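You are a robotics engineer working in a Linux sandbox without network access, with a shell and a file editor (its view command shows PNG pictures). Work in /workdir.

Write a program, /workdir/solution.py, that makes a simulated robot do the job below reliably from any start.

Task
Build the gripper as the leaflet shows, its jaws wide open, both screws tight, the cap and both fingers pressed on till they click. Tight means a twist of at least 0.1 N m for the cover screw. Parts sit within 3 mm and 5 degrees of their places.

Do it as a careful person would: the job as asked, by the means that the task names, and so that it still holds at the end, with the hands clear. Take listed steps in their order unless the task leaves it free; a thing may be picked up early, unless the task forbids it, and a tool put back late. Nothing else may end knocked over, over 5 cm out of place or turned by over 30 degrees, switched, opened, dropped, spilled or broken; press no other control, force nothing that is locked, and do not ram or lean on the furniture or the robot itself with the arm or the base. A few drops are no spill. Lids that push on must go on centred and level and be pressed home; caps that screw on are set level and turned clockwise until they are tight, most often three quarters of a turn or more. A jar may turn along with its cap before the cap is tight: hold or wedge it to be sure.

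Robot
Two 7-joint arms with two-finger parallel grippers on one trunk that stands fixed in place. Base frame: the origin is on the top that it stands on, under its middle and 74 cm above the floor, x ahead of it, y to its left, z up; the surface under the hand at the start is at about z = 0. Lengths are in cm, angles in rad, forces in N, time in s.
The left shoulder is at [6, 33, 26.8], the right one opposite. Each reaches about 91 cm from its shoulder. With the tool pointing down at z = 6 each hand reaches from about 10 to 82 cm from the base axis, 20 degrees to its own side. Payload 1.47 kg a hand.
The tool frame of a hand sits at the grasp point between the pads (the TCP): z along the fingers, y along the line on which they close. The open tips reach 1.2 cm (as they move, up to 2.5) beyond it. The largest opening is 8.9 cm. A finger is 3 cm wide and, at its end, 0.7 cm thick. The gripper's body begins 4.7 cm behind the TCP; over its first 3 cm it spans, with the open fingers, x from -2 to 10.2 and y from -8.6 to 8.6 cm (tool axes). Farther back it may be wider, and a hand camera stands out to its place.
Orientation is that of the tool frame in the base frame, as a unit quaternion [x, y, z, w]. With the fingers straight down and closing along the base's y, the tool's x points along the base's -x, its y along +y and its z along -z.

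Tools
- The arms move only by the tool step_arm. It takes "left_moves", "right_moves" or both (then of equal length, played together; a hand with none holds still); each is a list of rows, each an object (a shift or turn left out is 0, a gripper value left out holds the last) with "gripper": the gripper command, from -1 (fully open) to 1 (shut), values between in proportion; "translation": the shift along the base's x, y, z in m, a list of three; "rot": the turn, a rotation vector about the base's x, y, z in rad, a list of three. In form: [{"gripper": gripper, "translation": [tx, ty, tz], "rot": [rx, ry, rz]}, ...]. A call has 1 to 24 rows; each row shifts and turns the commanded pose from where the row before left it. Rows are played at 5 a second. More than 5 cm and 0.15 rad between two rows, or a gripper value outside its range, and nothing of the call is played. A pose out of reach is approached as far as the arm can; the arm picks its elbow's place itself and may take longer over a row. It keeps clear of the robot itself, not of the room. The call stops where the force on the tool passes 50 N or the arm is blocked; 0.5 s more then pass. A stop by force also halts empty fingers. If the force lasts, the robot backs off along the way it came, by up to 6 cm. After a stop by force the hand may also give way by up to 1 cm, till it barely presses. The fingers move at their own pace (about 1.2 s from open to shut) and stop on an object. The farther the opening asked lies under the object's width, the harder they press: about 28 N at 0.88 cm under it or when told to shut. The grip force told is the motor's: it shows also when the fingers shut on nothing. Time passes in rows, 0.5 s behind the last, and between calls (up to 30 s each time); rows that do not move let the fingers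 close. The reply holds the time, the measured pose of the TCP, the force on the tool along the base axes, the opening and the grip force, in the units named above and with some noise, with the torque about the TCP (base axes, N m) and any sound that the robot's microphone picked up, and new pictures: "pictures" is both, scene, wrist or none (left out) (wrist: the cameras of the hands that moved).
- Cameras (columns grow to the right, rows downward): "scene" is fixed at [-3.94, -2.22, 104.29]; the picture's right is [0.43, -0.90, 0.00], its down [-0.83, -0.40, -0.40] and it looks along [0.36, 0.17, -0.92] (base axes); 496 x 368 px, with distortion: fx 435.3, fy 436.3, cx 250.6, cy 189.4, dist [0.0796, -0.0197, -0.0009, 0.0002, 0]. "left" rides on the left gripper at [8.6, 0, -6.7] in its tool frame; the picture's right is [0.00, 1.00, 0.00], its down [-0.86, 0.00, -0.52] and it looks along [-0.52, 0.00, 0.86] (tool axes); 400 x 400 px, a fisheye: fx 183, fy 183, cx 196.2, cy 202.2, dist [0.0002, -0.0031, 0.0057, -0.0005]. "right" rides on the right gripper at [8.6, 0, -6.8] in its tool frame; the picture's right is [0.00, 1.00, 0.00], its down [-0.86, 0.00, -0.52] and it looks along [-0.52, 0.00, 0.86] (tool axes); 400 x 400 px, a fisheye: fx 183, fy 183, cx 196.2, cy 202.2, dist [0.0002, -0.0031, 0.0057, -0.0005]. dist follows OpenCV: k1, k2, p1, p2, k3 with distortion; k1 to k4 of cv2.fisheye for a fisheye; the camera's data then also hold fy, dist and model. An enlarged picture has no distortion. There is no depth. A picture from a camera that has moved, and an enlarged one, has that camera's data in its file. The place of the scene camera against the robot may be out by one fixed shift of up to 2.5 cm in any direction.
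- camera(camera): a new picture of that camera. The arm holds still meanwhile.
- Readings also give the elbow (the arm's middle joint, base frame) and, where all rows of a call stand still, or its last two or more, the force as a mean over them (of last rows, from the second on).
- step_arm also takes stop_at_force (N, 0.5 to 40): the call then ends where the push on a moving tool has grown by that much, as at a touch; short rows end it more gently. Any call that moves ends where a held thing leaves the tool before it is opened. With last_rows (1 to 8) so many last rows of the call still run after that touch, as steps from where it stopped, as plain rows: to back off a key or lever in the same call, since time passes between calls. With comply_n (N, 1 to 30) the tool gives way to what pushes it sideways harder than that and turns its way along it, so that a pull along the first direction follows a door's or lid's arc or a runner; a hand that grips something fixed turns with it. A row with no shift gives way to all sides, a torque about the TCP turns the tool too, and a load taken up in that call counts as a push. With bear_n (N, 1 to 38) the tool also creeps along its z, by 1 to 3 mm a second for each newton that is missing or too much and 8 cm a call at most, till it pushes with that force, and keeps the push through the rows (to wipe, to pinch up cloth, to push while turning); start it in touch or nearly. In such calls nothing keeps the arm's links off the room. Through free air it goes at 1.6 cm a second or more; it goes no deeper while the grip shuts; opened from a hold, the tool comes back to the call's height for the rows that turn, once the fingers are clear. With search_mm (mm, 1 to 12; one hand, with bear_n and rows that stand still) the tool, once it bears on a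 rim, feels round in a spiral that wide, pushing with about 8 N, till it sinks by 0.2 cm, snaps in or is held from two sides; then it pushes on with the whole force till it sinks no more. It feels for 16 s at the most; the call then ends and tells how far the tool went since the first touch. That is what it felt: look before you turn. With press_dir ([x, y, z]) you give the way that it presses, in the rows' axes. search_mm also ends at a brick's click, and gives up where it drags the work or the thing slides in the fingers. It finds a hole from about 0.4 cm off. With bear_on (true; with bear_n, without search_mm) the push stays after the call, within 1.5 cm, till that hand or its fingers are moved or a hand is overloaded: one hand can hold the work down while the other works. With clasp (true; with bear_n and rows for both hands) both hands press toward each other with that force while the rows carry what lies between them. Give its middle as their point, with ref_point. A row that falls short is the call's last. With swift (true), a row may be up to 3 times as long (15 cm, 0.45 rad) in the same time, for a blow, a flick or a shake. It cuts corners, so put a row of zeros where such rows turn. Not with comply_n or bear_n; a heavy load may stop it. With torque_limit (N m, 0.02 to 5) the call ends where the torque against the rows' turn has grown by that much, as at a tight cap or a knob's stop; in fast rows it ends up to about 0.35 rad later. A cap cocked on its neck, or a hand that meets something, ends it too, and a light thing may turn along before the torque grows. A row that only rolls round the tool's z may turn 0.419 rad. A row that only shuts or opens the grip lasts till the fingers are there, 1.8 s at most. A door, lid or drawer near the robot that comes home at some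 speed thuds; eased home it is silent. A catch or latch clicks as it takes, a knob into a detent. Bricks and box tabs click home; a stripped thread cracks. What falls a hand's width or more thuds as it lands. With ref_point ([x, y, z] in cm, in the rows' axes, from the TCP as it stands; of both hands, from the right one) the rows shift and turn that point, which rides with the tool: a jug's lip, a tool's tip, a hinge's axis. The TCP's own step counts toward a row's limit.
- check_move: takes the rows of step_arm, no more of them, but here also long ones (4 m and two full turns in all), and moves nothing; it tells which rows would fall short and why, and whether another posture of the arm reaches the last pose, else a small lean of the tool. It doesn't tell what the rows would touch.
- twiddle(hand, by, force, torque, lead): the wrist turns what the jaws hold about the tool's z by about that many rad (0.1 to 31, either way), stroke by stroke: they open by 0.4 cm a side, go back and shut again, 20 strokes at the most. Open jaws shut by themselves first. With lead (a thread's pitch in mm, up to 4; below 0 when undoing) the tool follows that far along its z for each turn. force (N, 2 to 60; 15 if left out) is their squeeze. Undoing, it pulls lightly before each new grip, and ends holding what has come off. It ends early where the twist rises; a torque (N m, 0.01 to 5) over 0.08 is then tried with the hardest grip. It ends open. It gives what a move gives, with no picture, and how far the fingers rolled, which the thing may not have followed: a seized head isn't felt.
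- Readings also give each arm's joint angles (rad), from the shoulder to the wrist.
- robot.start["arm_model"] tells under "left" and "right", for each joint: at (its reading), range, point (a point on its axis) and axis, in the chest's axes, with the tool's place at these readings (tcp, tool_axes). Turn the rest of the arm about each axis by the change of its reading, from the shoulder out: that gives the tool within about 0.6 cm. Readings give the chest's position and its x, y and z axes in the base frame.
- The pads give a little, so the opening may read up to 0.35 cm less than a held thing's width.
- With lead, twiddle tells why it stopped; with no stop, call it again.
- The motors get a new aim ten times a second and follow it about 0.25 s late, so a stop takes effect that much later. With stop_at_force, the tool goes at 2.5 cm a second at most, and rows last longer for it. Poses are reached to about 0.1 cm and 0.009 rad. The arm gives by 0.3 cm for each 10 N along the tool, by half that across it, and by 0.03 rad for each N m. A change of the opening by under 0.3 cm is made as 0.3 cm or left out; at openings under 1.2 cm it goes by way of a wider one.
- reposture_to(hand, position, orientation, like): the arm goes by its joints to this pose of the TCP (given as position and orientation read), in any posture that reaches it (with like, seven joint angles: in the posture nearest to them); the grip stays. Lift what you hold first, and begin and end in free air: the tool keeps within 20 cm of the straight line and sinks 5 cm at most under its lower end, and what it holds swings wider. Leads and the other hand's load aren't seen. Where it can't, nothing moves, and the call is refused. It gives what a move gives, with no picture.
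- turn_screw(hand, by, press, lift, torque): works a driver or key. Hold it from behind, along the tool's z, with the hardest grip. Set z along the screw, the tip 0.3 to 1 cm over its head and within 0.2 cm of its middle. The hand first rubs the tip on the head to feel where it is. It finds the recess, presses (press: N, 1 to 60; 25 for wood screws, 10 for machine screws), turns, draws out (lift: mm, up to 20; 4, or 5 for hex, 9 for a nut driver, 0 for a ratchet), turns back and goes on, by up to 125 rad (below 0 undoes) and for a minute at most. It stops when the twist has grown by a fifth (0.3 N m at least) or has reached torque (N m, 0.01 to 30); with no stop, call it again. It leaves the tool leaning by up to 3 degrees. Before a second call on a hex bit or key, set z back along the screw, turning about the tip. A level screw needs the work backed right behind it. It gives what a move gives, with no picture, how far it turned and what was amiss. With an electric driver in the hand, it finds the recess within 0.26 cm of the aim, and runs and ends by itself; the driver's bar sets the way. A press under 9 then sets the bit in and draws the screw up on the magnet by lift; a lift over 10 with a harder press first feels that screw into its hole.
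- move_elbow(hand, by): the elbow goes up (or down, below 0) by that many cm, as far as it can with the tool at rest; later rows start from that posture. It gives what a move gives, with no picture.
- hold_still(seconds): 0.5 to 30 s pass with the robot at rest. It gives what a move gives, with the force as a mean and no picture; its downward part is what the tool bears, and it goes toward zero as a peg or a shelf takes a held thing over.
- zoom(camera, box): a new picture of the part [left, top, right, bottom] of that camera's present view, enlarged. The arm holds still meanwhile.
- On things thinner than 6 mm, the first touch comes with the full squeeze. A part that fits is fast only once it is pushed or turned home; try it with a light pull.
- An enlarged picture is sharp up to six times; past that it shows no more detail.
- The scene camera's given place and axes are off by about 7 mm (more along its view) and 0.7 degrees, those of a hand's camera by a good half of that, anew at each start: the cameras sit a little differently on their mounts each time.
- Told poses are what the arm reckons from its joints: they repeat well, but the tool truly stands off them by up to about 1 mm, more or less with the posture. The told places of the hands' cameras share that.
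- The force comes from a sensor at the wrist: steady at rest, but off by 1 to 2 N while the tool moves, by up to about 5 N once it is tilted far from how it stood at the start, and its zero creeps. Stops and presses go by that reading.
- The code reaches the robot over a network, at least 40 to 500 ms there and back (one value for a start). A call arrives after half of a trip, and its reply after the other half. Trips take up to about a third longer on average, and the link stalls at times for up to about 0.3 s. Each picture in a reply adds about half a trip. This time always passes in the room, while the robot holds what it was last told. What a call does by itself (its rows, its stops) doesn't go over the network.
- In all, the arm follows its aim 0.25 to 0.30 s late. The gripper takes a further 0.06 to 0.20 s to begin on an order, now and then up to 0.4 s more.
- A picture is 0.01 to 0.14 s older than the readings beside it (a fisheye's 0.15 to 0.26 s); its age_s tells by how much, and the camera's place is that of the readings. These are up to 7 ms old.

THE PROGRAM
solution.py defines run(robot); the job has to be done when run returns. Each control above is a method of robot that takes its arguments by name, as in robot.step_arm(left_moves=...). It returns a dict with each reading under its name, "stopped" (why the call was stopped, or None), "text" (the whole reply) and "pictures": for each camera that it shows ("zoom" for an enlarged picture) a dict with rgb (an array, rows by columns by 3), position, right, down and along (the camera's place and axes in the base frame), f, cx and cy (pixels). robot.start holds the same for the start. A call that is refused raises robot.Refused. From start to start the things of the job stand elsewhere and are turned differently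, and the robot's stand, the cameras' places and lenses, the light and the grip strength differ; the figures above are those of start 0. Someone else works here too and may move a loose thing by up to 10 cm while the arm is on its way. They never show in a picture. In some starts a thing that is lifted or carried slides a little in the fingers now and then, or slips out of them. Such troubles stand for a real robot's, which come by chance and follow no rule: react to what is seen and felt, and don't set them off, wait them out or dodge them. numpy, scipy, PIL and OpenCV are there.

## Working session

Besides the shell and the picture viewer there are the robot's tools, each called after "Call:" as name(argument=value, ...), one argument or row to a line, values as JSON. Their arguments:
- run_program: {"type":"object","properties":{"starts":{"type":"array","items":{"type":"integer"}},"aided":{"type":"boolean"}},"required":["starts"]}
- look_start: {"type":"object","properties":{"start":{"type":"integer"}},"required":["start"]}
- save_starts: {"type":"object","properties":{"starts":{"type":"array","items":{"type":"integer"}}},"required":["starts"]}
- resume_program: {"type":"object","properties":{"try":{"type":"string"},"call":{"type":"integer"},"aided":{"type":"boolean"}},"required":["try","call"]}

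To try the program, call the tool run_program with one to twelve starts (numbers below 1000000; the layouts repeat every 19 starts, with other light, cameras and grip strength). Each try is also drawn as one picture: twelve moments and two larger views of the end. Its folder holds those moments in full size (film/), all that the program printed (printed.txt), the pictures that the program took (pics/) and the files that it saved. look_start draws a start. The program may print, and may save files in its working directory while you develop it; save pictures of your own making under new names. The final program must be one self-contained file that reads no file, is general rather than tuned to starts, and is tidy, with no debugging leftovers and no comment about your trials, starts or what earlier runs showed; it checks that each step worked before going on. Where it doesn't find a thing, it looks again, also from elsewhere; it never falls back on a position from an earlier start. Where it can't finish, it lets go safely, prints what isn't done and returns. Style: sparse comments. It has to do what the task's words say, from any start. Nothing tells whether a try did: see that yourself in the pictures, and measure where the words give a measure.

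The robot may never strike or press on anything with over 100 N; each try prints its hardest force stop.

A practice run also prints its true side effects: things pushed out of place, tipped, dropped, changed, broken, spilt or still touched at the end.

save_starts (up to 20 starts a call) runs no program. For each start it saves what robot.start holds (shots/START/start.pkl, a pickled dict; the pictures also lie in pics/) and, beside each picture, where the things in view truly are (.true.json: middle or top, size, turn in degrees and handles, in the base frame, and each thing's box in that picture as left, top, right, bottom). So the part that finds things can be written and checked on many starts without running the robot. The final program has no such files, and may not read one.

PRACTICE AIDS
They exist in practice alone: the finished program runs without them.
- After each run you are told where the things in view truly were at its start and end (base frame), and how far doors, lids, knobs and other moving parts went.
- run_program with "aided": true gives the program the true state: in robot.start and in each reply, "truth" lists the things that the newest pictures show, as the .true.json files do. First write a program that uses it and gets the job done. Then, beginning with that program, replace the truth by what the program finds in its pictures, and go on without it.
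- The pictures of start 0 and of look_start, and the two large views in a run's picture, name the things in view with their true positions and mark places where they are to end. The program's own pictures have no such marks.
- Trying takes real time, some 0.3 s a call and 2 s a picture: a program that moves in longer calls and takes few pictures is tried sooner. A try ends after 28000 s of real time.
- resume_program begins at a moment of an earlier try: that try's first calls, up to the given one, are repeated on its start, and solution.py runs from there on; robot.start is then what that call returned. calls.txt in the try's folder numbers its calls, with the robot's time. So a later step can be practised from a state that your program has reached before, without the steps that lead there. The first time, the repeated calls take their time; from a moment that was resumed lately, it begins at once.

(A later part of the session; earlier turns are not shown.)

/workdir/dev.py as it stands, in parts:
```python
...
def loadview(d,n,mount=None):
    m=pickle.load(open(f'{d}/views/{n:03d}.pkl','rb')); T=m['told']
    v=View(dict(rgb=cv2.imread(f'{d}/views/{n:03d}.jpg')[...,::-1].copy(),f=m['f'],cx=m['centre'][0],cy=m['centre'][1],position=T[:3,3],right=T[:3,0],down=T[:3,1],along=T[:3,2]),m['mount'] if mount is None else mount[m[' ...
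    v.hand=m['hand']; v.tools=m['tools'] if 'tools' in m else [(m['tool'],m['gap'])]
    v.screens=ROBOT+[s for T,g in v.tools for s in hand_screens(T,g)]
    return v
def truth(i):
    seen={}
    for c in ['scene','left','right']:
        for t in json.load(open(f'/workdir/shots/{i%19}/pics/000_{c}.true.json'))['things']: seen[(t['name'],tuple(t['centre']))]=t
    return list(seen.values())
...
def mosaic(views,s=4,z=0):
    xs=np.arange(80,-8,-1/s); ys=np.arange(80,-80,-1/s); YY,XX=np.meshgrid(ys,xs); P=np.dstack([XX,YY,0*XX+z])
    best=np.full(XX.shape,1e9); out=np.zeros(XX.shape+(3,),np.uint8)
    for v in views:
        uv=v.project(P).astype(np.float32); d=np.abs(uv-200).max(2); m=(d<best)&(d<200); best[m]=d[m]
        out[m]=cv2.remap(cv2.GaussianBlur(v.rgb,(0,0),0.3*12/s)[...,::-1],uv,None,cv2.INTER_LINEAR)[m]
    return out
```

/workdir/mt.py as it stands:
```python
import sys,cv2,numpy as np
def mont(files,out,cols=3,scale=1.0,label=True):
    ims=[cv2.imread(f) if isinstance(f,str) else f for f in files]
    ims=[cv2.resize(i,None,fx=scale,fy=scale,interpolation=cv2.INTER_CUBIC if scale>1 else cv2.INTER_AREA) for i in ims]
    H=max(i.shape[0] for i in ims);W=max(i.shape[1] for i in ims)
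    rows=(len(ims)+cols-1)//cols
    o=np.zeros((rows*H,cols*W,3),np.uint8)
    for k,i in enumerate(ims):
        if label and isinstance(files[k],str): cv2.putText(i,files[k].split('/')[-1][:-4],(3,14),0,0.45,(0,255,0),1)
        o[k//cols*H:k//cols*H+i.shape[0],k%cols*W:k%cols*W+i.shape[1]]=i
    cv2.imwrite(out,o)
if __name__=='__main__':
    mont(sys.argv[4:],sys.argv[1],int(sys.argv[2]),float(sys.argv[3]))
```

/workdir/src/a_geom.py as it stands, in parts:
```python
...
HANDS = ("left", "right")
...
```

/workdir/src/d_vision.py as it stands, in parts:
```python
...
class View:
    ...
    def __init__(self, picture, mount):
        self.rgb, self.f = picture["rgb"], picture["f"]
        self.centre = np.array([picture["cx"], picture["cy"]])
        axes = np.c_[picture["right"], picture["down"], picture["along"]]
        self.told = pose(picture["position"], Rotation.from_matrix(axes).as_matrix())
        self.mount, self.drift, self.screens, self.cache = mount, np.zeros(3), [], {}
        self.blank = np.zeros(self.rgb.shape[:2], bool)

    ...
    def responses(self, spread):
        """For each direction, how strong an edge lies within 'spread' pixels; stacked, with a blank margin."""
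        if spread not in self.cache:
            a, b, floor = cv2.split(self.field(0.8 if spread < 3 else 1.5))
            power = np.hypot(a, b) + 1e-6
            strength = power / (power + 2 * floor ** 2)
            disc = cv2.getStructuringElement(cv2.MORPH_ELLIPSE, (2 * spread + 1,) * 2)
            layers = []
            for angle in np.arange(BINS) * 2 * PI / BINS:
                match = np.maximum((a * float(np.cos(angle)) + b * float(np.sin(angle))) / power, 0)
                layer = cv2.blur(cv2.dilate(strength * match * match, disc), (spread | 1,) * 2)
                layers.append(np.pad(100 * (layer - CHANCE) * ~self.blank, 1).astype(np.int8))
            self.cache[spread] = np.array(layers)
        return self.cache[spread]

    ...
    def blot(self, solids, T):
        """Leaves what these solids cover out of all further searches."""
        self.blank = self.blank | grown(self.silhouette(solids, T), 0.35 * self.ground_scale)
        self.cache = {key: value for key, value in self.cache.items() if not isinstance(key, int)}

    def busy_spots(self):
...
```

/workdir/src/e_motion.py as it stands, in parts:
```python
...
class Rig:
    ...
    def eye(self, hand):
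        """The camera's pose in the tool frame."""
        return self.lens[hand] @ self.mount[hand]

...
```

```bash
cd /workdir && cat src/e_motion.py
```

```text
# ---------------------------------------------------------------- kinematics and clearance

WIDEST = 8.9


def tip_reach(gap):
    """How far the fingertips stand out beyond the TCP."""
    return np.sqrt(25 - (gap - 2.1) ** 2 / 4) - 2.48


def jaw_balls(gap):
    """The two jaws as balls (x, y, z, radius) in the tool frame."""
    tip, half, balls = tip_reach(gap), gap / 2, []
    for s in (-1, 1):
        balls += [(x, s * (half + 0.33), tip - z, 0.33)
                  for x in (-1.2, -0.6, 0, 0.6, 1.2) for z in (0.33, 0.9, 1.6, 2.5, 3.5)]
        balls += [(x, s * (half + 0.9), tip - z, 0.32) for x in (-0.45, 0.45) for z in (1.15, 2, 3)]
        balls += [(x, s * (half + 0.8), tip - z, 0.8) for x in (-0.6, 0.6) for z in (4.6, 5.8)]
        balls += [(0, s * (half + 2.3), tip - 5.8, 1.0), (0, s * (4.2 + 0.39 * gap), tip - 6.8, 1.1)]
    return np.array(balls)


PALM_BALLS = np.array(
    [(0, y, -6.7, 2.1) for y in (-3.3, 0, 3.3)] + [(0, y, -9.7, 3.0) for y in (-2.4, 2.4)]
    + [(8.5, 0, -7.5, 2.0), (5.5, 0, -9.5, 1.2), (-4.2, 0, -8.5, 2.0), (-4.2, 0, -10.8, 2.0)]
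    + [(0, 0, -z, 4.5) for z in (13.5, 17, 21, 25)])


def hand_balls(gap):
    return np.vstack([jaw_balls(gap), PALM_BALLS])


def hand_screens(tool, gap):
    return [(PALM, tool)] + [(JAW, tool @ turn(Z, a) @ shift(0, gap / 2, tip_reach(gap))) for a in (0, PI)]


def placed(poses, balls):
    """The balls at each of the poses."""
    centres = np.einsum("nij,kj->nki", poses[:, :3, :3], balls[:, :3]) + poses[:, None, :3, 3]
    return np.concatenate([centres, np.broadcast_to(balls[:, 3:], centres.shape[:2] + (1,))], 2)


def block(x0, x1, y0, y1, z0, z1):
    low, high = np.array([x0, y0, z0], float), np.array([x1, y1, z1], float)
    return pose((low + high) / 2), (high - low) / 2, False


def blocks_of(solids, T):
    """Solids as obstacles: pose, half sizes, whether round."""
    blocks = []
    for s in solids:
        if not s["cut"]:
            low, high = np.r_[s["outline"].min(0), s["z"][0]], np.r_[s["outline"].max(0), s["z"][1]]
            blocks.append((T @ pose((low + high) / 2), (high - low) / 2, "r" in s))
    return blocks


def distances(balls, blocks):
    """For each set of balls, its least distance from the blocks (4 cm at most)."""
    least = np.full(len(balls), 4.0)
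    low = (balls[..., :3] - balls[..., 3:]).reshape(-1, 3).min(0) - 4
    high = (balls[..., :3] + balls[..., 3:]).reshape(-1, 3).max(0) + 4
    for T, half, is_round in blocks:
        extent = np.abs(T[:3, :3]) @ half
        if (T[:3, 3] + extent < low).any() or (T[:3, 3] - extent > high).any():
            continue
        p = np.abs((balls[..., :3] - T[:3, 3]) @ T[:3, :3])
        d = np.stack([np.hypot(p[..., 0], p[..., 1]) - half[0], p[..., 2] - half[2]], -1) if is_round else p - half
        distance = np.sqrt((np.maximum(d, 0) ** 2).sum(-1)) + np.minimum(d.max(-1), 0)
        least = np.minimum(least, (distance - balls[..., 3]).min(-1))
    return least


def clearance(balls, blocks):
    """The same, with the table as a further block."""
    return np.minimum((balls[..., 2] - balls[..., 3]).min(-1), distances(balls, blocks))


class Arm:
    def __init__(self, model, chest):
        self.zero, self.limits = np.array(model["at"]), np.array(model["range"]) + (0.05, -0.05)
        self.points, self.axes = np.array(model["point"]) + chest, unit(np.array(model["axis"]))
        self.tcp = pose(np.add(model["tcp"], chest), Rotation.from_matrix(np.transpose(model["tool_axes"])).as_matrix())
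        self.foot = self.points[0] * (1, 1, 0)
        shoulder, top, elbow, wrist = self.points[[0, 2, 3, 4]]
        bend = wrist + self.axes[4] * ((elbow - wrist) @ self.axes[4])
        self.link_balls = {
            2: [(*c, 7.5) for c in np.linspace(shoulder, top, 5)[2:]] + [(*(elbow + k * self.axes[3]), 6) for k in (-5, 5)],
            4: [(*c, 5.5) for c in np.linspace(bend, wrist, 7)] + [(*(wrist + k * self.axes[5]), 5) for k in (-4.5, 4.5)]}

    def frames(self, q):
        """For each posture, how each link has moved from the model's posture."""
        angles = np.atleast_2d(q) - self.zero
        steps = np.tile(np.eye(4), angles.shape + (1, 1))
        steps[..., :3, :3] = Rotation.from_rotvec((angles[..., None] * self.axes).reshape(-1, 3)).as_matrix().reshape(-1, 7, 3, 3)
        steps[..., :3, 3] = self.points - np.einsum("njab,jb->nja", steps[..., :3, :3], self.points)
        for j in range(1, 7):
            steps[:, j] = steps[:, j - 1] @ steps[:, j]
        return steps

    def tool(self, q):
        return self.frames(q)[:, 6] @ self.tcp

    def balls(self, q):
        frames = self.frames(q)
        return np.concatenate([placed(frames[:, j], np.array(b)) for j, b in self.link_balls.items()], 1)

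    def solve(self, goals, q, rounds=40, relax=0.1):
        """Postures for the tool poses, found from the seeds q, and which of them arrive."""
        q = np.array(q, float)
        for k in range(rounds + 1):
            frames = self.frames(q)
            T = frames[:, 6] @ self.tcp
            error = np.c_[(goals[..., :3, 3] - T[:, :3, 3]) / 30,
                          Rotation.from_matrix(goals[..., :3, :3] @ T[:, :3, :3].transpose(0, 2, 1)).as_rotvec()]
            if k == rounds:
                return q, norm(error, axis=1) < 0.003
            axes = np.einsum("njab,jb->nja", frames[..., :3, :3], self.axes)
            points = np.einsum("njab,jb->nja", frames[..., :3, :3], self.points) + frames[..., :3, 3]
            J = np.concatenate([np.cross(axes, T[:, None, :3, 3] - points) / 30, axes], 2).transpose(0, 2, 1)
            ease = -relax * self.strain(q, slope=True).clip(-2, 2) * (k < rounds - 8)
            wanted = error - np.einsum("nij,nj->ni", J, ease)
            pull = np.linalg.solve(J @ J.transpose(0, 2, 1) + 0.002 * np.eye(6), wanted[..., None])[..., 0]
            step = ease + np.einsum("nij,ni->nj", J, pull)
            q = (q + step / np.maximum(1, np.abs(step).max(1, keepdims=True) / 0.5)).clip(*self.limits.T)

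    def strain(self, q, slope=False):
        """How awkward a posture is: a twisted upper arm, joints near their stops."""
        over = q - q.clip(self.limits[:, 0] + 0.35, self.limits[:, 1] - 0.35)
        twist = np.array([0, 0, 0.5, 0, 0.05, 0, 0])
        return 2 * twist * q + 12 * over if slope else (twist * q ** 2 + 6 * over ** 2).sum(-1)

    def seeds(self, goal, now):
        swing = heading(goal[:3, 3] - self.foot) * self.axes[0, 2]
        rough = [(swing, 0, 0, 2.0, a, b, c) for a, b in ((0, 1.2), (-1.5, 1.2), (1.5, 1.2), (0, -0.6), (-2.6, 0.8), (2.6, 0.8))
                 for c in (-2.1, 0, 2.1)]
        return np.vstack([now, rough]).clip(*self.limits.T)


COLUMN = Shape([rod(6.4, 0, 1.3), rod(4.9, 1.3, 15), rod(6.8, 15, 34)], 5, 0.2)
STAND = Shape([rod(5.6, 0, 10), prism(rect(-9, 6.5, -3.2, 3.2), 9, 13), rod(3.5, 13, 100, (-2, 0))], 5, 0.2)
ROBOT = [(COLUMN, shift(6, -33)), (COLUMN, shift(6, 33)), (STAND, np.eye(4))]
COLUMNS = [b for shape, T in ROBOT[:2] for b in blocks_of(shape.solids, T)]
TRUNK = blocks_of(STAND.solids, np.eye(4))


class Rig:
    """The robot, with the aims last given to it."""

    def __init__(self, robot):
        self.robot, self.state = robot, dict(robot.start)
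        chest = np.array(self.state["chest position"])
        self.arms = {h: Arm(robot.start["arm_model"][h], chest) for h in HANDS}
        self.aim = {h: self.tool(h) for h in HANDS}
        self.mount = {h: np.eye(4) for h in HANDS}
        self.lens = {h: inv(self.tool(h)) @ View(robot.start["pictures"][h], self.mount[h]).told for h in HANDS}
        self.load = {h: np.zeros((0, 4)) for h in HANDS}
        self.random = np.random.default_rng(0)

    def call(self, name, **arguments):
        reply = getattr(self.robot, name)(**arguments)
        self.state.update(reply)
        return reply

    def tool(self, hand):
        return pose(self.state[hand + "_position"], Rotation.from_quat(self.state[hand + "_orientation"]).as_matrix())

    def joints(self, hand):
        return np.array(self.state[hand + "_joint angles"])

    def gap(self, hand):
        return self.state[hand + "_finger_gap"]

    def force(self, hand):
        return np.array(self.state[hand + "_wrist_force"])

    def eye(self, hand):
        """The camera's pose in the tool frame."""
        return self.lens[hand] @ self.mount[hand]

    # ---- straight moves

    def line(self, hand, goal, step=4.0, **options):
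        """Moves straight to the goal in rows of 'step' cm; returns why it stopped, if it did."""
        start = self.aim[hand]
        whole = gap_between(start, goal)
        n = int(max(1, np.ceil(norm(whole[:3]) / step), np.ceil(norm(whole[3:]) / np.clip(0.1 * step, 0.02, 0.13))))
        marks = np.round(np.outer(np.arange(n + 1) / n, whole * (0.01, 0.01, 0.01, 1, 1, 1)), 4)
        rows = [{"translation": d[:3].tolist(), "rot": d[3:].tolist()} for d in np.round(np.diff(marks, axis=0), 4)]
        for k in range(0, n, 24):
            stopped = self.call("step_arm", **{hand + "_moves": rows[k:k + 24]}, **options)["stopped"]
            if stopped:
                self.aim[hand] = self.tool(hand)
                if "row's line" in stopped:
                    way = unit(whole[:3])
                    self.aim[hand][:3, 3] = start[:3, 3] + way * ((self.tool(hand) - start)[:3, 3] @ way)
                    self.aim[hand][:3, :3] = (start if norm(whole[3:]) < 0.01 else self.tool(hand))[:3, :3]
                return stopped
        self.aim[hand] = nudged(start, marks[-1] * (100, 100, 100, 1, 1, 1))
        short = gap_between(self.tool(hand), self.aim[hand])
        if norm(short[:3]) > 1.0 or norm(short[3:]) > 0.08:
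            self.aim[hand] = self.tool(hand)
            return "fell short"
        return None

    def jaws(self, hand, gap):
        """Opens or shuts to this gap; 0 is the hardest grip."""
        self.call("step_arm", **{hand + "_moves": [{"gripper": float(np.clip(1 - 2 * gap / WIDEST, -1, 1))}]})

    def rest(self, hand, rows=2):
        self.call("step_arm", **{hand + "_moves": [{}] * rows})

    # ---- planned moves

    def room(self, hand, q, blocks, gap=None):
        """Clearance of arm, hand and load in each posture, from the blocks and from the robot itself."""
        arm, other = self.arms[hand], HANDS[hand == "left"]
        own = np.vstack([hand_balls(self.gap(hand) if gap is None else gap), self.load[hand]])
        hands, links = placed(arm.tool(q), own), arm.balls(q)
        least = np.minimum(clearance(hands, blocks + COLUMNS + TRUNK), clearance(links, blocks + TRUNK))
        least = np.minimum(least, clearance(links[:, 7:], COLUMNS))
        stout = hands[:, own[:, 3] > 0.9]
        theirs = np.vstack([self.arms[other].balls(self.joints(other))[0],
                            placed(self.tool(other)[None], PALM_BALLS)[0]])[None]
        for a, b in ((np.concatenate([stout, links], 1), theirs), (stout, links[:, :5])):
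            apart = norm(a[:, :, None, :3] - b[:, None, :, :3], axis=-1) - a[:, :, None, 3] - b[:, None, :, 3]
            least = np.minimum(least, apart.min((1, 2)))
        return least

    def postures(self, hand, poses, blocks, gap=None, margin=0.0):
        """Postures for the first pose from which the others follow in straight moves, easiest first, with costs."""
        arm, now = self.arms[hand], self.joints(hand)
        q, good = arm.solve(poses[0], arm.seeds(poses[0], now))
        q = q[good]
        if not len(q):
            return []
        q = q[np.unique(np.round(q / 0.4), axis=0, return_index=True)[1]]
        good, cost, after = self.room(hand, q, blocks, gap) > margin, arm.strain(q), q
        for T in poses[1:]:
            before = after
            after, arrives = arm.solve(T, before, 12)
            good &= arrives & (np.abs(after - before).max(1) < 1.2) & (self.room(hand, after, [], gap) > -0.3)
            good &= clearance(arm.balls(after), blocks) > 0
            cost = np.maximum(cost, arm.strain(after))
        cost = cost + 0.12 * norm(q - now, axis=1) + 0.6 * (np.abs(after[:, 5]) < 0.2)
        return [(cost[i], q[i]) for i in np.argsort(cost) if good[i]]

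    def route(self, hand, goal, blocks):
        """Postures that lead to the goal posture in clear joint moves, or None."""
        arm, start = self.arms[hand], self.joints(hand)
        ends = self.room(hand, np.array([start, goal]), blocks)

        def clear(a, b):
            q = np.linspace(a, b, 4 + int(np.abs(b - a).max() / 0.05))
            at = arm.tool(q)[:, :3, 3]
            needed = np.minimum(2.5, np.min([min(e, 0.8 * e) - 0.1 + 0.2 * norm(at - arm.tool(p)[0, :3, 3], axis=1)
                                             for e, p in zip(ends, (start, goal))], axis=0))
            return (self.room(hand, q, blocks) > needed).all()

        def raised(q, by):
            return arm.solve(shift(z=by) @ arm.tool(q), [q], 12)[0][0]

        if clear(start, goal):
            return [goal]
        for attempt in range(80):
            rise = (5, 10, 16, 22)[attempt % 4]
            path = [raised(start, rise), raised(goal, rise), goal]
            if attempt >= 4:
                between = (path[0] + path[1]) / 2 + self.random.normal(0, 0.2 + 0.008 * attempt, 7)
                path.insert(1, between.clip(*arm.limits.T))
            if all(clear(a, b) for a, b in zip([start] + path, path)):
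                return path
        return None

    def travel(self, hand, goal, q, blocks):
        """Goes through free air to the goal pose, in posture q. Tells whether it arrived."""
        arm, path = self.arms[hand], self.route(hand, q, blocks)
        if path is None:
            return False
        for end in path:
            start = self.joints(hand)
            pieces = 1 + int(np.abs(end - start).max() / 1.3)
            for k, like in enumerate(np.linspace(start, end, pieces + 1)[1:], 1):
                T = goal if end is q and k == pieces else arm.tool(like)[0]
                try:
                    reply = self.call("reposture_to", hand=hand, position=T[:3, 3].tolist(), like=like.tolist(),
                                      orientation=Rotation.from_matrix(T[:3, :3]).as_quat().tolist())
                except self.robot.Refused as refusal:
                    trace("refused", hand, like, refusal)
                    return False
                trace("travel", hand, np.abs(self.joints(hand) - like).max(), gap_between(self.tool(hand), T), reply["time"], reply["stopped"])
                self.aim[hand] = self.tool(hand) if reply["stopped"] else T
                if reply["stopped"]:
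                    return False
        return True

    def reach(self, hand, poses, blocks, gap=None):
        """Travels to the first pose, in a posture fit for the others."""
        return any(self.travel(hand, poses[0], q, blocks) for _, q in self.postures(hand, poses, blocks, gap)[:4])

    # ---- pictures

    def snap(self, hand, point, half):
        """An enlarged picture from the hand's camera, of what lies within 'half' cm of the point."""
        fisheye = self.robot.start["pictures"][hand]
        p = carry(inv(self.tool(hand) @ self.eye(hand)), point)
        centre = np.array([fisheye["cx"], fisheye["cy"]]) + fisheye["f"] * unit(p[:2]) * angle_between(p, Z)
        size = np.clip(fisheye["f"] * np.arctan(half / norm(p)), 33, 110)
        centre = centre.clip(size, np.array(fisheye["rgb"].shape[1::-1]) - size)
        box = np.round(np.r_[centre - size, centre + size]).astype(int).tolist()
        view = View(self.call("zoom", camera=hand, box=box)["pictures"]["zoom"], self.mount[hand])
        view.screens = ROBOT + [screen for h in HANDS for screen in hand_screens(self.tool(h), self.gap(h))]
        keep(view, self, hand)
        return view

    def viewpoint(self, hand, point, distance, yaw, lean, above=0.14):
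        """The tool pose whose camera sees the point, clear of the jaws, leaning so far from the vertical."""
        eye = self.eye(hand)
        sight = eye[:3, :3] @ turn(X, above)[:3, 2]
        T = tool_down(yaw, angle_between(sight, Z) - lean)
        return pose(point - carry(T, eye[:3, 3] + sight * distance), T[:3, :3])
```

```bash
cd /workdir && cat src/f_scene.py src/y_debug.py dev.py t3.py x2.py build.sh
```

```text
# ---------------------------------------------------------------- what lies where

FREE = (1.0, 1.0, 1.0, 0.5, 0.5, 0.5)
LYING = (1.0, 1.0, 0.2, 0.1, 0.1, 0.5)
FLAT = (1.0, 1.0, 0.05, 0.004, 0.004, 0.3)


def other(hand):
    return HANDS[hand == "left"]


class Thing:
    def __init__(self, kind, T):
        self.kind, self.T = kind, T

    @property
    def middle(self):
        return carry(self.T, self.kind.shape.middle)


class Scene:
    """The things found so far, and the looking for them."""

    def __init__(self, rig):
        self.rig, self.things = rig, []

    def one(self, kind):
        return next((t for t in self.things if t.kind is kind), None)

    def blocks(self, without=()):
        leaflet = self.one(LEAFLET)
        if leaflet is None:
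            return [block(0, 60, -100, 100, 0, 12), block(42, 60, -100, 100, 0, 27), block(56, 90, -100, 100, 0, 100)]
        foot, ys = leaflet.T[:3, 3], [t.middle[1] for t in self.things]
        upright = pose(foot, turn(Z, heading(leaflet.T[:3, 0]))[:3, :3])
        found = blocks_of([prism(rect(-21, 21, 13, 19.5), 0, 24), prism(rect(-21, 21, 6.5, 13), 0, 11)], upright)
        found += [block(foot[0] + 20, 150, -150, 150, 0, 100), block(20, 90, max(max(ys) + 20, foot[1] + 58), 150, 0, 27)]
        return found + [b for t in self.things if t not in without for b in blocks_of(t.kind.bulk, t.T)]

    def screens(self, without=()):
        return [(t.kind.shape, t.T) for t in self.things if t not in without and t.kind not in (BOARD, TRAY)]

    # ---- getting pictures

    def go_first(self, hand, poses, blocks, gap=None):
        """Travels to the easiest of the first few poses that the arm can take."""
        ranked = []
        for rank, T in poses:
            ranked += [(rank + cost, T, q) for cost, q in self.rig.postures(hand, [T], blocks, gap, 0.7)[:2]]
            if len(ranked) >= 7:
                break
        return any(self.rig.travel(hand, T, q, blocks) for _, T, q in sorted(ranked, key=lambda r: r[0])[:5])

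    def park(self, hand):
        side, foot = (1 if hand == "left" else -1), self.rig.arms[hand].foot
        poses = [(0.2 * k, pose(foot) @ turn(Z, side * swing) @ shift(32, 0, 42) @ tool_down(PI + twist))
                 for k, swing in enumerate((0.9, 0.6, 1.2)) for twist in (0, -1.5, 1.5)]
        return norm((self.rig.tool(hand) - poses[0][1])[:3, 3]) < 2 or self.go_first(hand, poses, self.blocks())

    def look(self, hand, point, half, distance, leans, earlier=(), target=()):
        """A picture of the point from a side that the earlier ones don't show, or None."""
        rig, blocks = self.rig, self.blocks()
        choices = [(0.3 * i + 0.5 * j, rig.viewpoint(hand, point, distance * far, yaw, lean))
                   for i, lean in enumerate(leans) for j, far in enumerate((1, 1.3, 1.7, 2.2)) for yaw in np.arange(12) * PI / 6]
        tools = np.array([T for _, T in choices])
        free = clearance(placed(tools, hand_balls(rig.gap(hand))), blocks + COLUMNS + TRUNK) > 1.5
        eyes = (tools @ rig.eye(hand))[:, :3, 3]
        for shape, T in ROBOT + self.screens(target):
            back = inv(T)
            for off in np.array([X, -X, Y, -Y]) * min(1.0, half / 3):
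                free &= ~shape.hides(np.tile(carry(back, point + off), (len(eyes), 1)), carry(back, eyes))
        poses = []
        for (rank, T), eye in zip(itertools.compress(choices, free), eyes[free]):
            apart = min([angle_between(eye - point, v.camera[:3, 3] - point) for v in earlier] + [0.8])
            poses.append((rank + 5 * (0.8 - apart) + 0.25 * norm(gap_between(rig.tool(hand), T)[3:]), T))
        if self.go_first(hand, sorted(poses, key=lambda p: p[0]), blocks):
            return rig.snap(hand, point, half)
        return None

    def sweep(self, hand, y, x=36.0):
        """Three pictures of a strip of the table, from high above it."""
        rig = self.rig
        poses = [(0, rig.viewpoint(hand, np.array([x, y, 0]), 43, yaw, 0, 0.33)) for yaw in (-PI / 2, PI / 2)]
        if not self.go_first(hand, poses, self.blocks()):
            return []
        return [rig.snap(hand, np.array([at, y, 0]), 15.5) for at in (13, 36, 58)]

    def overview(self, hand, y):
        """A wide picture toward the back of the table."""
        point = np.array([56, y, 11])
        poses = [(0, self.rig.viewpoint(hand, point, 48, yaw, lean)) for yaw, lean in ((0, 0.75), (0.3, 0.7), (-0.3, 0.7), (0, 0.6))]
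        return [self.rig.snap(hand, point, 33)] if self.go_first(hand, poses, self.blocks()) else []

    # ---- finding things in pictures

    def floor_at(self, point, margin=0.0):
        """The height of what a thing would lie on there."""
        for board in self.things:
            if board.kind in (BOARD, TRAY) and (np.abs(carry(inv(board.T), point)[:2]) < board.kind.shape.high[:2] + margin).all():
                return BOARD_TOP
        return 0.0

    def best_fit(self, views, kind, poses, places, grain, leeway, screens=(), tries=3, wobble=0.1, alone=False):
        best = None
        for _, T in search(views, kind.shape, poses, places, grain)[:tries]:
            model = Model(kind.shape, T, leeway)
            fit(views, [model], 1.5 * grain, screens, wobble)
            model.tint = tint(views, kind, model.T, alone)
            model.worth = model.gain * min(1, model.tint / 0.5) - 1e3 * (model.tint < 0.15)
            if best is None or model.worth > best.worth:
                best = model
        return best

    def find_big(self, views, kind, places, grain, yaws):
        """Adds the thing, if the pictures show it at one of the places."""
        height, likely = kind.lying(kind.downs[0]) @ np.r_[kind.shape.middle[:2], 0.7 * kind.shape.high[2], 1], False
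        for view in views:
            mask = cv2.blur(np.float32(view.coloured(kind.colour) & ~view.blank), (int(9 * kind.shape.radius),) * 2)
            points = places + height[:3]
            likely |= view.open_to(points, margin=0) & (view.sample(mask, view.project(points)[None])[0] > 0.3)
        if likely.any():
            model = self.best_fit(views, kind, [kind.lying(kind.downs[0], a) for a in yaws], places[likely], grain, FLAT, wobble=0.3)
            trace("big", kind.name, show(model.T), model.share, model.gain, model.tint)
            if model.share > 0.5 and model.tint > 0.4:
                self.things.append(Thing(kind, model.T))

    def blot(self, views, things):
        for view, thing in itertools.product(views, things):
            view.blot(thing.kind.bulk[1:4] if thing.kind in (BOARD, TRAY) else thing.kind.bulk, thing.T)

    def guess(self, views, kind, point, half, leeway, screens=(), anyhow=False, alone=False):
        """The likeliest pose of such a thing with its middle near the point."""
        grain = np.clip(kind.shape.radius / 12, 0.1, 0.35) * (1.5 if anyhow else 1)
        floors = sorted({self.floor_at(point, margin) for margin in (-half - 1, half + 1)})
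        poses = kind.any_poses(0.35) if anyhow else kind.poses(np.clip(2 * grain / kind.shape.radius, 0.06, 0.3))
        return self.best_fit(views, kind, poses, grid(point, half, grain, floors), grain, leeway, screens, 6 if anyhow else 2, alone=alone)

    def candidates(self, views, kinds):
        """What may be things of these kinds in the pictures, the likeliest first, none overlapping another."""
        spots, found, done, kept, middle = [], [], [], [], self.one(LEAFLET).T[:3, 3]
        for view in views:
            pixels, busy = view.busy_spots()
            points = view.on_plane(pixels, 1.2)
            within = (points[:, 0] > -6) & (points[:, 0] < middle[0] + 21) & (np.abs(points[:, 1] - middle[1]) < 60)
            spots += zip(busy[within], points[within])

        def overlap(points, kind, model):
            return (distances(np.c_[points, np.zeros(len(points))][:, None], blocks_of(kind.bulk, model.T)) < 0.5).mean()

        for _, point in sorted(spots, key=lambda s: -s[0]):
            if any(norm(point - p) < 0.9 for p in done) or any(m.sure > 0.55 and overlap(point[None], k, m) for k, m in found):
                continue
            done.append(point)
            near = sorted((v for v in views if v.open_to(point + 0.7 * np.array([X, -X, Y, -Y]), margin=10).mean() > 0.4),
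                          key=lambda v: np.abs(v.project(point) - v.centre).max())[:2]
            for kind in kinds if near else ():
                (u, v), r = near[0].project(point).astype(int), int(near[0].scale_at(point))
                if (near[0].coloured(kind.colour) & near[0].foreign())[max(0, v - r):v + r, max(0, u - r):u + r].mean() > 0.05:
                    model = self.guess(near, kind, point, 0.85 * kind.shape.radius, LYING, alone=True)
                    model.worth, model.sure = model.worth / len(near), model.share * min(1, model.tint / 0.6)
                    if model.share > 0.42 and model.tint > 0.2:
                        found.append((kind, model))
        for kind, model in sorted(found, key=lambda f: -f[1].worth * f[1].sure):
            if all(overlap(carry(model.T, kind.shape.points[::5]), k, m) < 0.4 for k, m in kept):
                kept.append((kind, model))
        return sorted(kept, key=lambda f: -f[1].sure)

    def calibrate(self, hand):
        body, views = self.one(BODY), []
        for distance, lean in ((24, 0.15), (17, 0.85), (17, 0.85), (20, 0.7), (17, 0.3), (24, 0.85)):
            view = self.look(hand, body.middle + 1.5 * Z, 8, distance, (lean, 0.55), views, [body])
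            views += [view] if view else []
        for first in (1.3, 0.9, 1.8):
            model, self.rig.mount[hand][:] = Model(BODY.shape, body.T, FLAT), np.eye(4)
            for slack, wobble in ((first, 0.3), (0.7, 0.2), (0.3, 0.1), (0.1, 0.05)):
                fit(views, [model], slack, wobble=wobble, calibrate=True)
            trace("calibrate", hand, len(views), gap_between(np.eye(4), self.rig.mount[hand]) * (1, 1, 1, 57, 57, 57), show(model.T), model.share)
            if model.share > 0.7:
                body.T = model.T
                return


# DEBUG-BEGIN
import os as _os, pickle as _pickle, time as _time
_COUNT = [0]
np.set_printoptions(precision=2, suppress=True, linewidth=200)
def trace(*a):
    with open("trace.txt", "a") as f:
        print("%4d" % _COUNT[0], *[("%.2f" % x if isinstance(x, float) else x) for x in a], file=f)
def keep(view, rig, hand):
    _COUNT[0] += 1
    _os.makedirs("views", exist_ok=True)
    cv2.imwrite("views/%03d.jpg" % _COUNT[0], view.rgb[..., ::-1], [cv2.IMWRITE_JPEG_QUALITY, 97])
    _pickle.dump(dict(f=view.f, centre=view.centre, told=view.told, mount=view.mount.copy(), tools=[(rig.tool(h), rig.gap(h)) for h in HANDS], hand=hand), open("views/%03d.pkl" % _COUNT[0], "wb"))
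def show(T): return np.r_[T[:3,3],np.degrees(heading(T[:3,0])),np.degrees(angle_between(T[:3,2],Z))].round(2)
# DEBUG-END
import glob,pickle,os,json
for _f in sorted(glob.glob('/workdir/src/*.py')):
    exec(compile(open(_f).read(),_f,'exec'))
from mt import mont
np.set_printoptions(precision=3,suppress=True,linewidth=170)
def draw(view,items,scale=2,gam=0.7,screens=(),r=14):
    im=cv2.resize(view.rgb[...,::-1],None,fx=scale,fy=scale,interpolation=cv2.INTER_CUBIC)
    im=(255*(im/255.)**gam).astype(np.uint8)
    pts,tan,_=Model(list(items),np.eye(4),[1]*6).outline(view,list(screens)) if items else ([],0,0)
    if not len(pts): return im
    px,n=view.normals(pts,tan)
    miss,st,_=view.nearest_edges(px,n,0.8,2.0)
    for p,m,s in zip(px,miss,st):
        q=((p+0.5)*scale-0.5)*16
        cv2.circle(im,(int(q[0]),int(q[1])),r,(0,255,0) if s>0.5 and abs(m)<1.3 else (255,0,255),-1,cv2.LINE_AA,4)
    return im
def trace(*a): print(*[("%.2f" % x if isinstance(x, float) else x) for x in a])
def loadview(d,n,mount=None):
    m=pickle.load(open(f'{d}/views/{n:03d}.pkl','rb')); T=m['told']
    v=View(dict(rgb=cv2.imread(f'{d}/views/{n:03d}.jpg')[...,::-1].copy(),f=m['f'],cx=m['centre'][0],cy=m['centre'][1],position=T[:3,3],right=T[:3,0],down=T[:3,1],along=T[:3,2]),m['mount'] if mount is None else mount[m['hand']])
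    v.hand=m['hand']; v.tools=m['tools'] if 'tools' in m else [(m['tool'],m['gap'])]
    v.screens=ROBOT+[s for T,g in v.tools for s in hand_screens(T,g)]
    return v
def truth(i):
    seen={}
    for c in ['scene','left','right']:
        for t in json.load(open(f'/workdir/shots/{i%19}/pics/000_{c}.true.json'))['things']: seen[(t['name'],tuple(t['centre']))]=t
    return list(seen.values())
def show(T): return np.r_[T[:3,3],np.degrees(heading(T[:3,0])),np.degrees(angle_between(T[:3,2],Z))].round(2)
def loadall(d,mount=None): return [loadview(d,int(os.path.basename(f)[:3]),mount) for f in sorted(glob.glob(d+'/views/*.pkl'))]
def mosaic(views,s=4,z=0):
    xs=np.arange(80,-8,-1/s); ys=np.arange(80,-80,-1/s); YY,XX=np.meshgrid(ys,xs); P=np.dstack([XX,YY,0*XX+z])
    best=np.full(XX.shape,1e9); out=np.zeros(XX.shape+(3,),np.uint8)
    for v in views:
        uv=v.project(P).astype(np.float32); d=np.abs(uv-200).max(2); m=(d<best)&(d<200); best[m]=d[m]
        out[m]=cv2.remap(cv2.GaussianBlur(v.rgb,(0,0),0.3*12/s)[...,::-1],uv,None,cv2.INTER_LINEAR)[m]
    return out
from dev import *
import time,sys,dev
dev.trace=lambda *a:None
SMALL=(SLIDE,PINION,SCREW,BUSH,CAP,FINGER,PAD)
for d in sys.argv[1:]:
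    i=int(d.split('start')[1]); t0=time.time()
    M={h:np.eye(4) for h in HANDS}
    A=[loadview(d,n,M) for n in range(1,27)]; wide=[A[0],A[13]]; V=A[1:13]+A[14:]
    sc=Scene(None)
    sc.find_big(wide,LEAFLET,grid((58,0),(16,45),1.2),1.2,np.arange(-3,4)*0.07-PI/2)
    sc.blot(V,sc.things)
    for v in V:
        for shape,T in ROBOT: v.blot(shape.solids[:2],T)
    sc.find_big(V,BODY,grid((32,0),(20,45),0.5),0.5,np.arange(32)*PI/32)
    if d!='runs/012_start2':
        for h,m in pickle.load(open(d+'/mounts.pkl','rb')).items(): M[h][:]=m
    sc.find_big(V,TRAY,grid((35,0),(20,60),1),1,np.arange(-6,7)*0.07-PI/2)
    P=grid((35,0),(20,60),1); P=P[norm(P-sc.one(TRAY).T[:3,3],axis=1)>20]
    sc.find_big(V,BOARD,P,1,np.arange(-6,7)*0.07-PI/2)
    sc.find_big(V,COVER,grid((35,0),(25,60),0.5,(0.9,)),0.5,np.arange(32)*PI/32)
    sc.find_big(V,DRIVER,grid(sc.one(TRAY).middle,11,0.5,(0.9,)),0.5,np.arange(96)*PI/48)
    sc.blot(V,sc.things)
    t1=time.time()
    C=sc.candidates(V,SMALL)
    print(d,'times %.1f %.1f'%(t1-t0,time.time()-t1),len(sc.things))
    L=truth(i)
    for kind in SMALL:
        txt=''
        for k,m in [c for c in C if c[0] is kind][:kind.count+2]:
            c=carry(m.T,k.shape.middle); t=min(L,key=lambda t:norm(t['centre']-c))
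            ok=norm(t['centre']-c)<1.5 and t['name'].endswith(k.name)
            txt+=' | %.2f*%.2f '%(m.share,m.tint)+('ok %.1f'%norm(t['centre']-c) if ok else 'FALSE %.0f,%.0f'%tuple(c[:2]))
        if txt.count('ok')<kind.count or 'FALSE' in txt or os.environ.get('ALL'): print('  %-7s'%kind.name,txt,'MISSING' if txt.count('ok')<kind.count else '')
    if os.environ.get('PIC'): mont([(v.rgb[...,::-1]*np.where(v.blank,0.3,np.where(v.foreign(),1.3,0.8))[...,None]).clip(0,255).astype(np.uint8) for v in V],'v/a.png',6,0.75)
def run(robot):
    rig=Rig(robot); sc=Scene(rig); views=[]; wide=[]
    sc.park('left')
    for h,s in (('right',-1),('left',1)):
        wide+=sc.overview(h,s*14)
        for y in (9,27,45,61): views+=sc.sweep(h,s*y)
        sc.park(h)
    m=sc.find_big(wide,LEAFLET,grid((58,0),(16,45),1.2),1.2,np.arange(-3,4)*0.07-PI/2)
    sc.things.append(Thing(LEAFLET,m.T))
    m=sc.find_big(views,BODY,grid((32,0),(20,45),0.6),0.6,np.arange(24)*PI/24)
    sc.things.append(Thing(BODY,m.T))
    for h in HANDS:
        sc.calibrate(h); sc.park(h)
    _pickle.dump(rig.mount,open('mounts.pkl','wb'))
    trace('cpu',_time.process_time())
#!/bin/bash
# build.sh [extra test file]
cd /workdir; cat src/*.py $1 > solution.py; python3 -m py_compile solution.py
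```

```bash
cd /workdir && python3 - <<'E'
import re
p='src/d_vision.py'; s=open(p).read()
s=s.replace("self.mount, self.drift, self.screens, self.cache = mount, np.zeros(3), [], {}","self.mount, self.drift, self.screens, self.cache, self.spreads = mount, np.zeros(3), [], {}, {}")
s=s.replace("if spread not in self.cache:","if spread not in self.spreads:").replace("self.cache[spread] = np.array(layers)\n        return self.cache[spread]","self.spreads[spread] = np.array(layers)\n        return self.spreads[spread]")
s=s.replace("        self.cache = {key: value for key, value in self.cache.items() if not isinstance(key, int)}\n","        self.spreads = {}\n")
open(p,'w').write(s)
E
ALL=1 PIC=1 python3 t3.py runs/012_start0 runs/012_start2 runs/012_start8; ls v | head -80
```

```text
runs/012_start0 times 10.3 12.9 6
  slide    | 0.89*0.58 ok 0.3 | 0.84*0.77 ok 0.3 | 0.66*0.63 FALSE 41,29 
  pinion   | 0.69*0.63 ok 0.2 
  screw    | 0.74*0.77 ok 0.1 | 0.70*0.93 ok 0.1 | 0.46*0.78 FALSE 24,48 | 0.43*0.56 FALSE 49,-28 
  bush     | 0.84*0.85 ok 0.1 | 0.62*0.27 FALSE 53,-13 
  cap      | 0.71*0.82 ok 0.2 
  finger   | 0.84*0.69 ok 0.5 | 0.72*0.72 ok 0.4 | 0.48*0.36 FALSE 47,-5 | 0.50*0.28 FALSE 26,-6 
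  pad      | 0.79*0.86 ok 0.2 MISSING
runs/012_start2 times 6.7 13.1 6
  slide    | 0.75*0.87 ok 0.3 | 0.76*0.57 ok 0.3 | 0.54*0.54 FALSE 42,9 | 0.46*0.50 FALSE 41,-14 
  pinion   | 0.65*0.53 ok 0.3 
  screw    | 0.79*0.58 ok 0.3 | 0.65*0.51 FALSE 39,-10 | 0.65*0.49 FALSE 40,43 | 0.83*0.37 FALSE 33,-12 MISSING
  bush     | 0.83*0.79 ok 0.4 
  cap      | 0.76*0.94 ok 0.2 
  finger   | 0.79*0.81 ok 0.3 | 0.78*0.56 ok 0.3 | 0.69*0.36 FALSE 45,-11 | 0.46*0.45 FALSE 34,0 
  pad      | 0.84*0.85 ok 0.2 | 0.82*0.83 ok 0.4 
runs/012_start8 times 9.1 17.4 6
  slide    | 0.87*0.64 ok 0.3 | 0.49*0.47 FALSE 56,-7 | 0.53*0.40 FALSE 67,-11 | 0.50*0.28 FALSE 54,-3 MISSING
  pinion   | 0.62*0.62 ok 0.5 
  screw    | 0.78*0.72 FALSE 61,-4 | 0.75*0.82 ok 0.2 | 0.53*0.61 FALSE 25,18 | 0.50*0.67 ok 0.4 
  bush     | 0.85*0.83 ok 0.2 
  cap      | 0.76*0.88 ok 0.2 
  finger   | 0.83*0.83 ok 0.2 | 0.77*0.80 ok 0.2 | 0.53*0.47 FALSE 68,-8 | 0.55*0.29 FALSE 57,-8 
  pad      | 0.83*0.88 ok 0.2 | 0.82*0.87 ok 0.1 
a.png
b.png
c.png
m0.png
m1.png
m2.png
s10.png
scenes.png
```

View /workdir/start0/pics/000_scene.png

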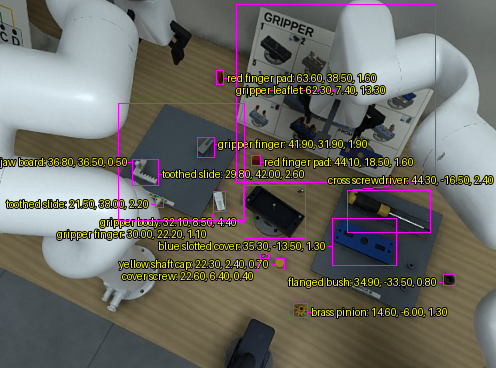

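View /workdir/v/a.png

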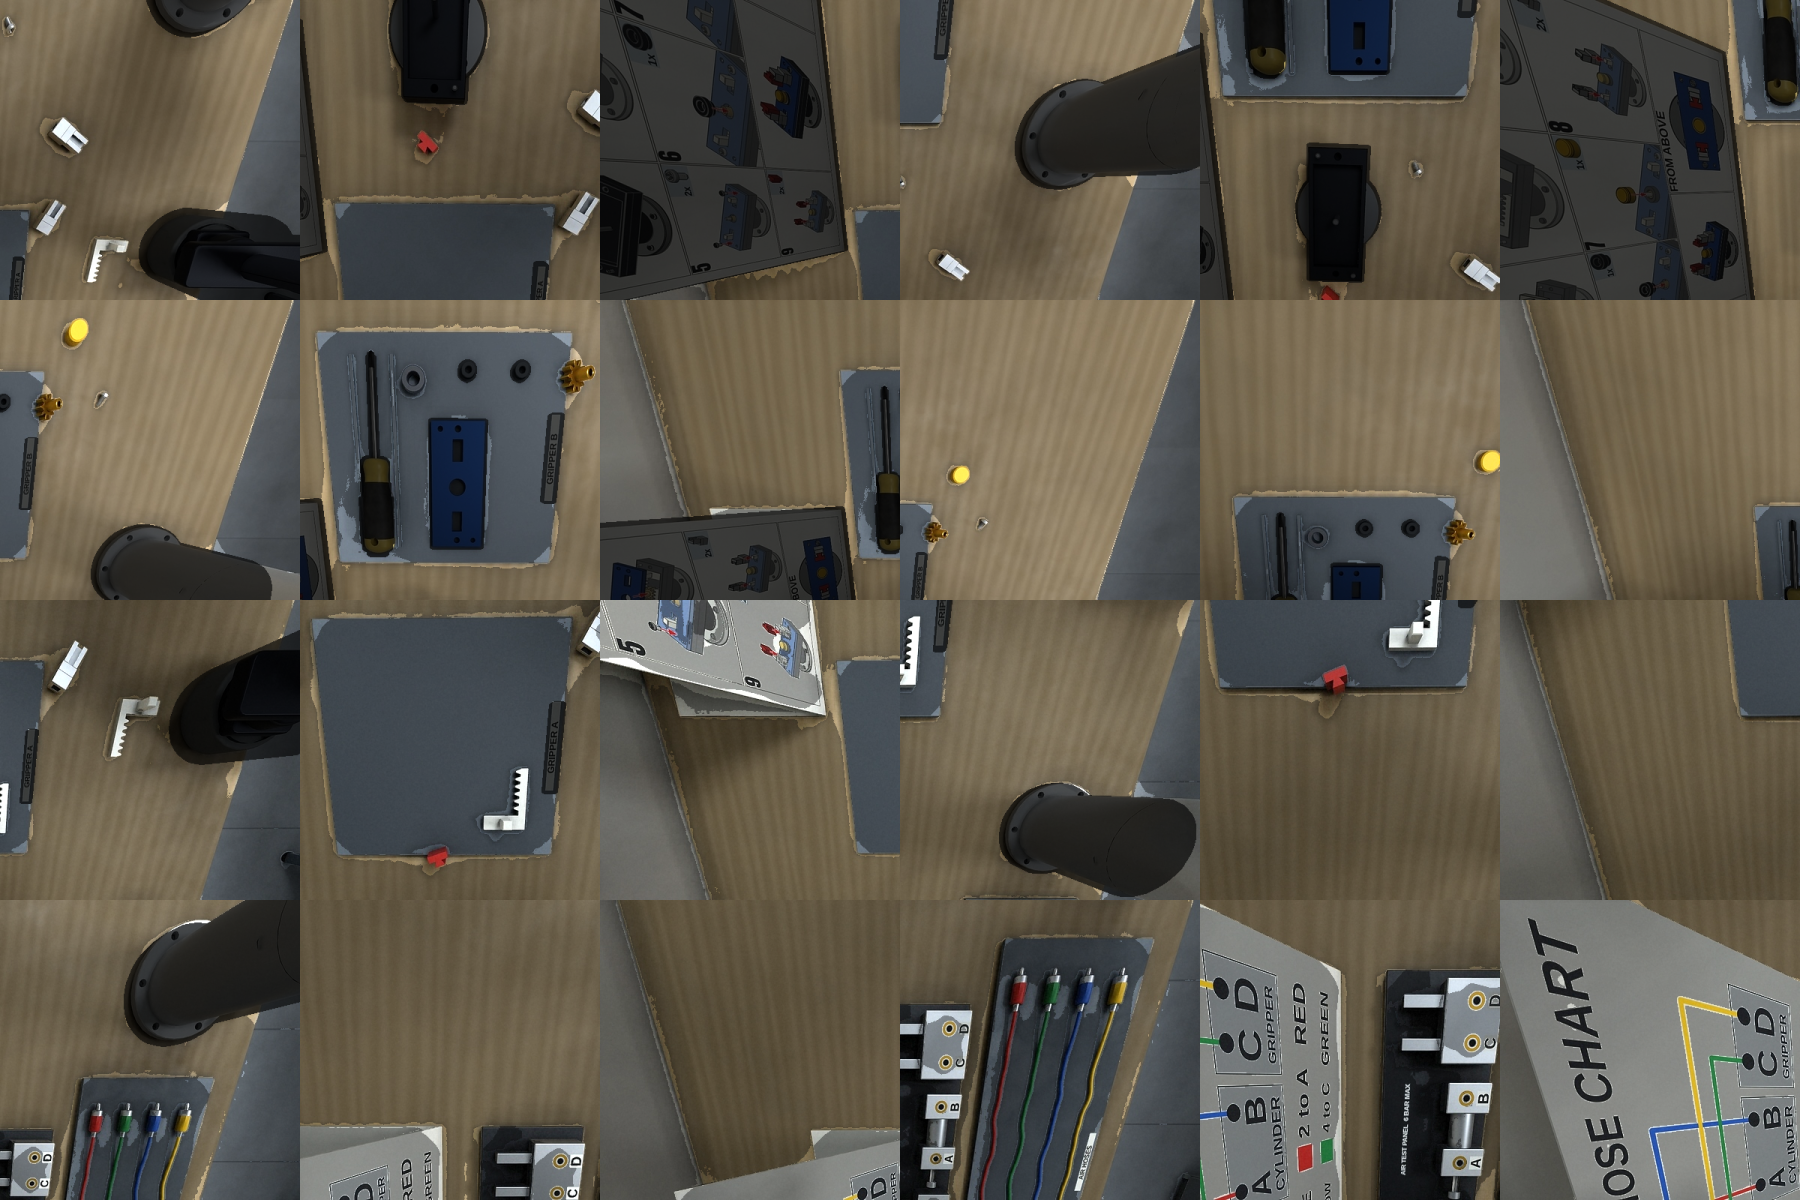

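```bash
cd /workdir && python3 - <<'E'
from dev import *
for i in (0,2,8):
    print(i,[(t['name'][-8:],t['centre']) for t in truth(i)])
ims=[]
for i in (0,2,8):
    d=f'runs/012_start{i}'
    M={h:np.eye(4) for h in HANDS}
    A=[loadview(d,n,M) for n in range(1,27)]
    ims.append(mosaic(A[1:13]+A[14:],s=6))
mont(ims,'v/b.png',1,1.0)
E
```

```text
0 [('per body', [32.1, 8.5, 4.4]), ('ed slide', [29.8, 42.0, 2.6]), ('nger pad', [44.1, 18.5, 1.6]), ('ed slide', [21.5, 38.0, 2.2]), ('nger pad', [63.6, 38.5, 1.6]), ('s pinion', [14.6, -6.0, 1.3]), ('ed cover', [35.3, -13.5, 1.3]), ('ged bush', [34.9, -33.5, 0.8]), ('r finger', [30.0, 22.2, 1.1]), ('r finger', [41.9, 31.9, 1.9]), ('haft cap', [22.3, 2.4, 0.7]), ('er screw', [41.4, 5.0, 0.4]), ('er screw', [22.6, 6.4, 0.4]), (' leaflet', [62.3, 7.4, 13.3]), ('ewdriver', [44.3, -16.5, 2.4]), ('aw board', [36.8, 36.5, 0.5])]
2 [('per body', [23.7, 8.4, 4.4]), ('ed slide', [20.1, 37.4, 2.6]), ('nger pad', [10.9, 10.1, 1.6]), ('ed slide', [19.1, 48.8, 1.7]), ('nger pad', [33.5, 13.7, 1.6]), ('s pinion', [29.0, -5.1, 1.3]), ('ed cover', [25.3, -18.5, 1.3]), ('ged bush', [34.2, 0.4, 0.8]), ('r finger', [30.1, 25.7, 1.9]), ('r finger', [39.7, 9.7, 1.0]), ('haft cap', [12.2, -39.7, 0.7]), ('er screw', [22.2, -33.9, 0.8]), ('er screw', [22.2, -42.6, 0.4]), (' leaflet', [52.3, 5.0, 13.3]), ('aw board', [27.0, 31.8, 0.5]), ('ewdriver', [34.3, -21.5, 2.4])]
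8 [('per body', [37.5, -22.3, 4.4]), ('ed slide', [29.8, 12.0, 2.6]), ('nger pad', [38.8, -11.8, 1.6]), ('ed slide', [11.3, 2.1, 1.7]), ('nger pad', [37.4, 18.4, 2.5]), ('s pinion', [22.9, -54.5, 1.9]), ('ed cover', [35.3, -43.5, 1.3]), ('ged bush', [39.9, -54.0, 1.7]), ('r finger', [19.9, -15.0, 1.0]), ('r finger', [21.1, -4.6, 1.0]), ('haft cap', [20.4, -62.4, 0.7]), ('er screw', [28.6, -27.3, 0.4]), ('er screw', [15.9, -55.6, 0.4]), ('aw board', [36.8, 6.5, 0.5]), (' leaflet', [61.5, -20.7, 13.3]), ('er board', [36.8, -46.5, 0.9])]
```

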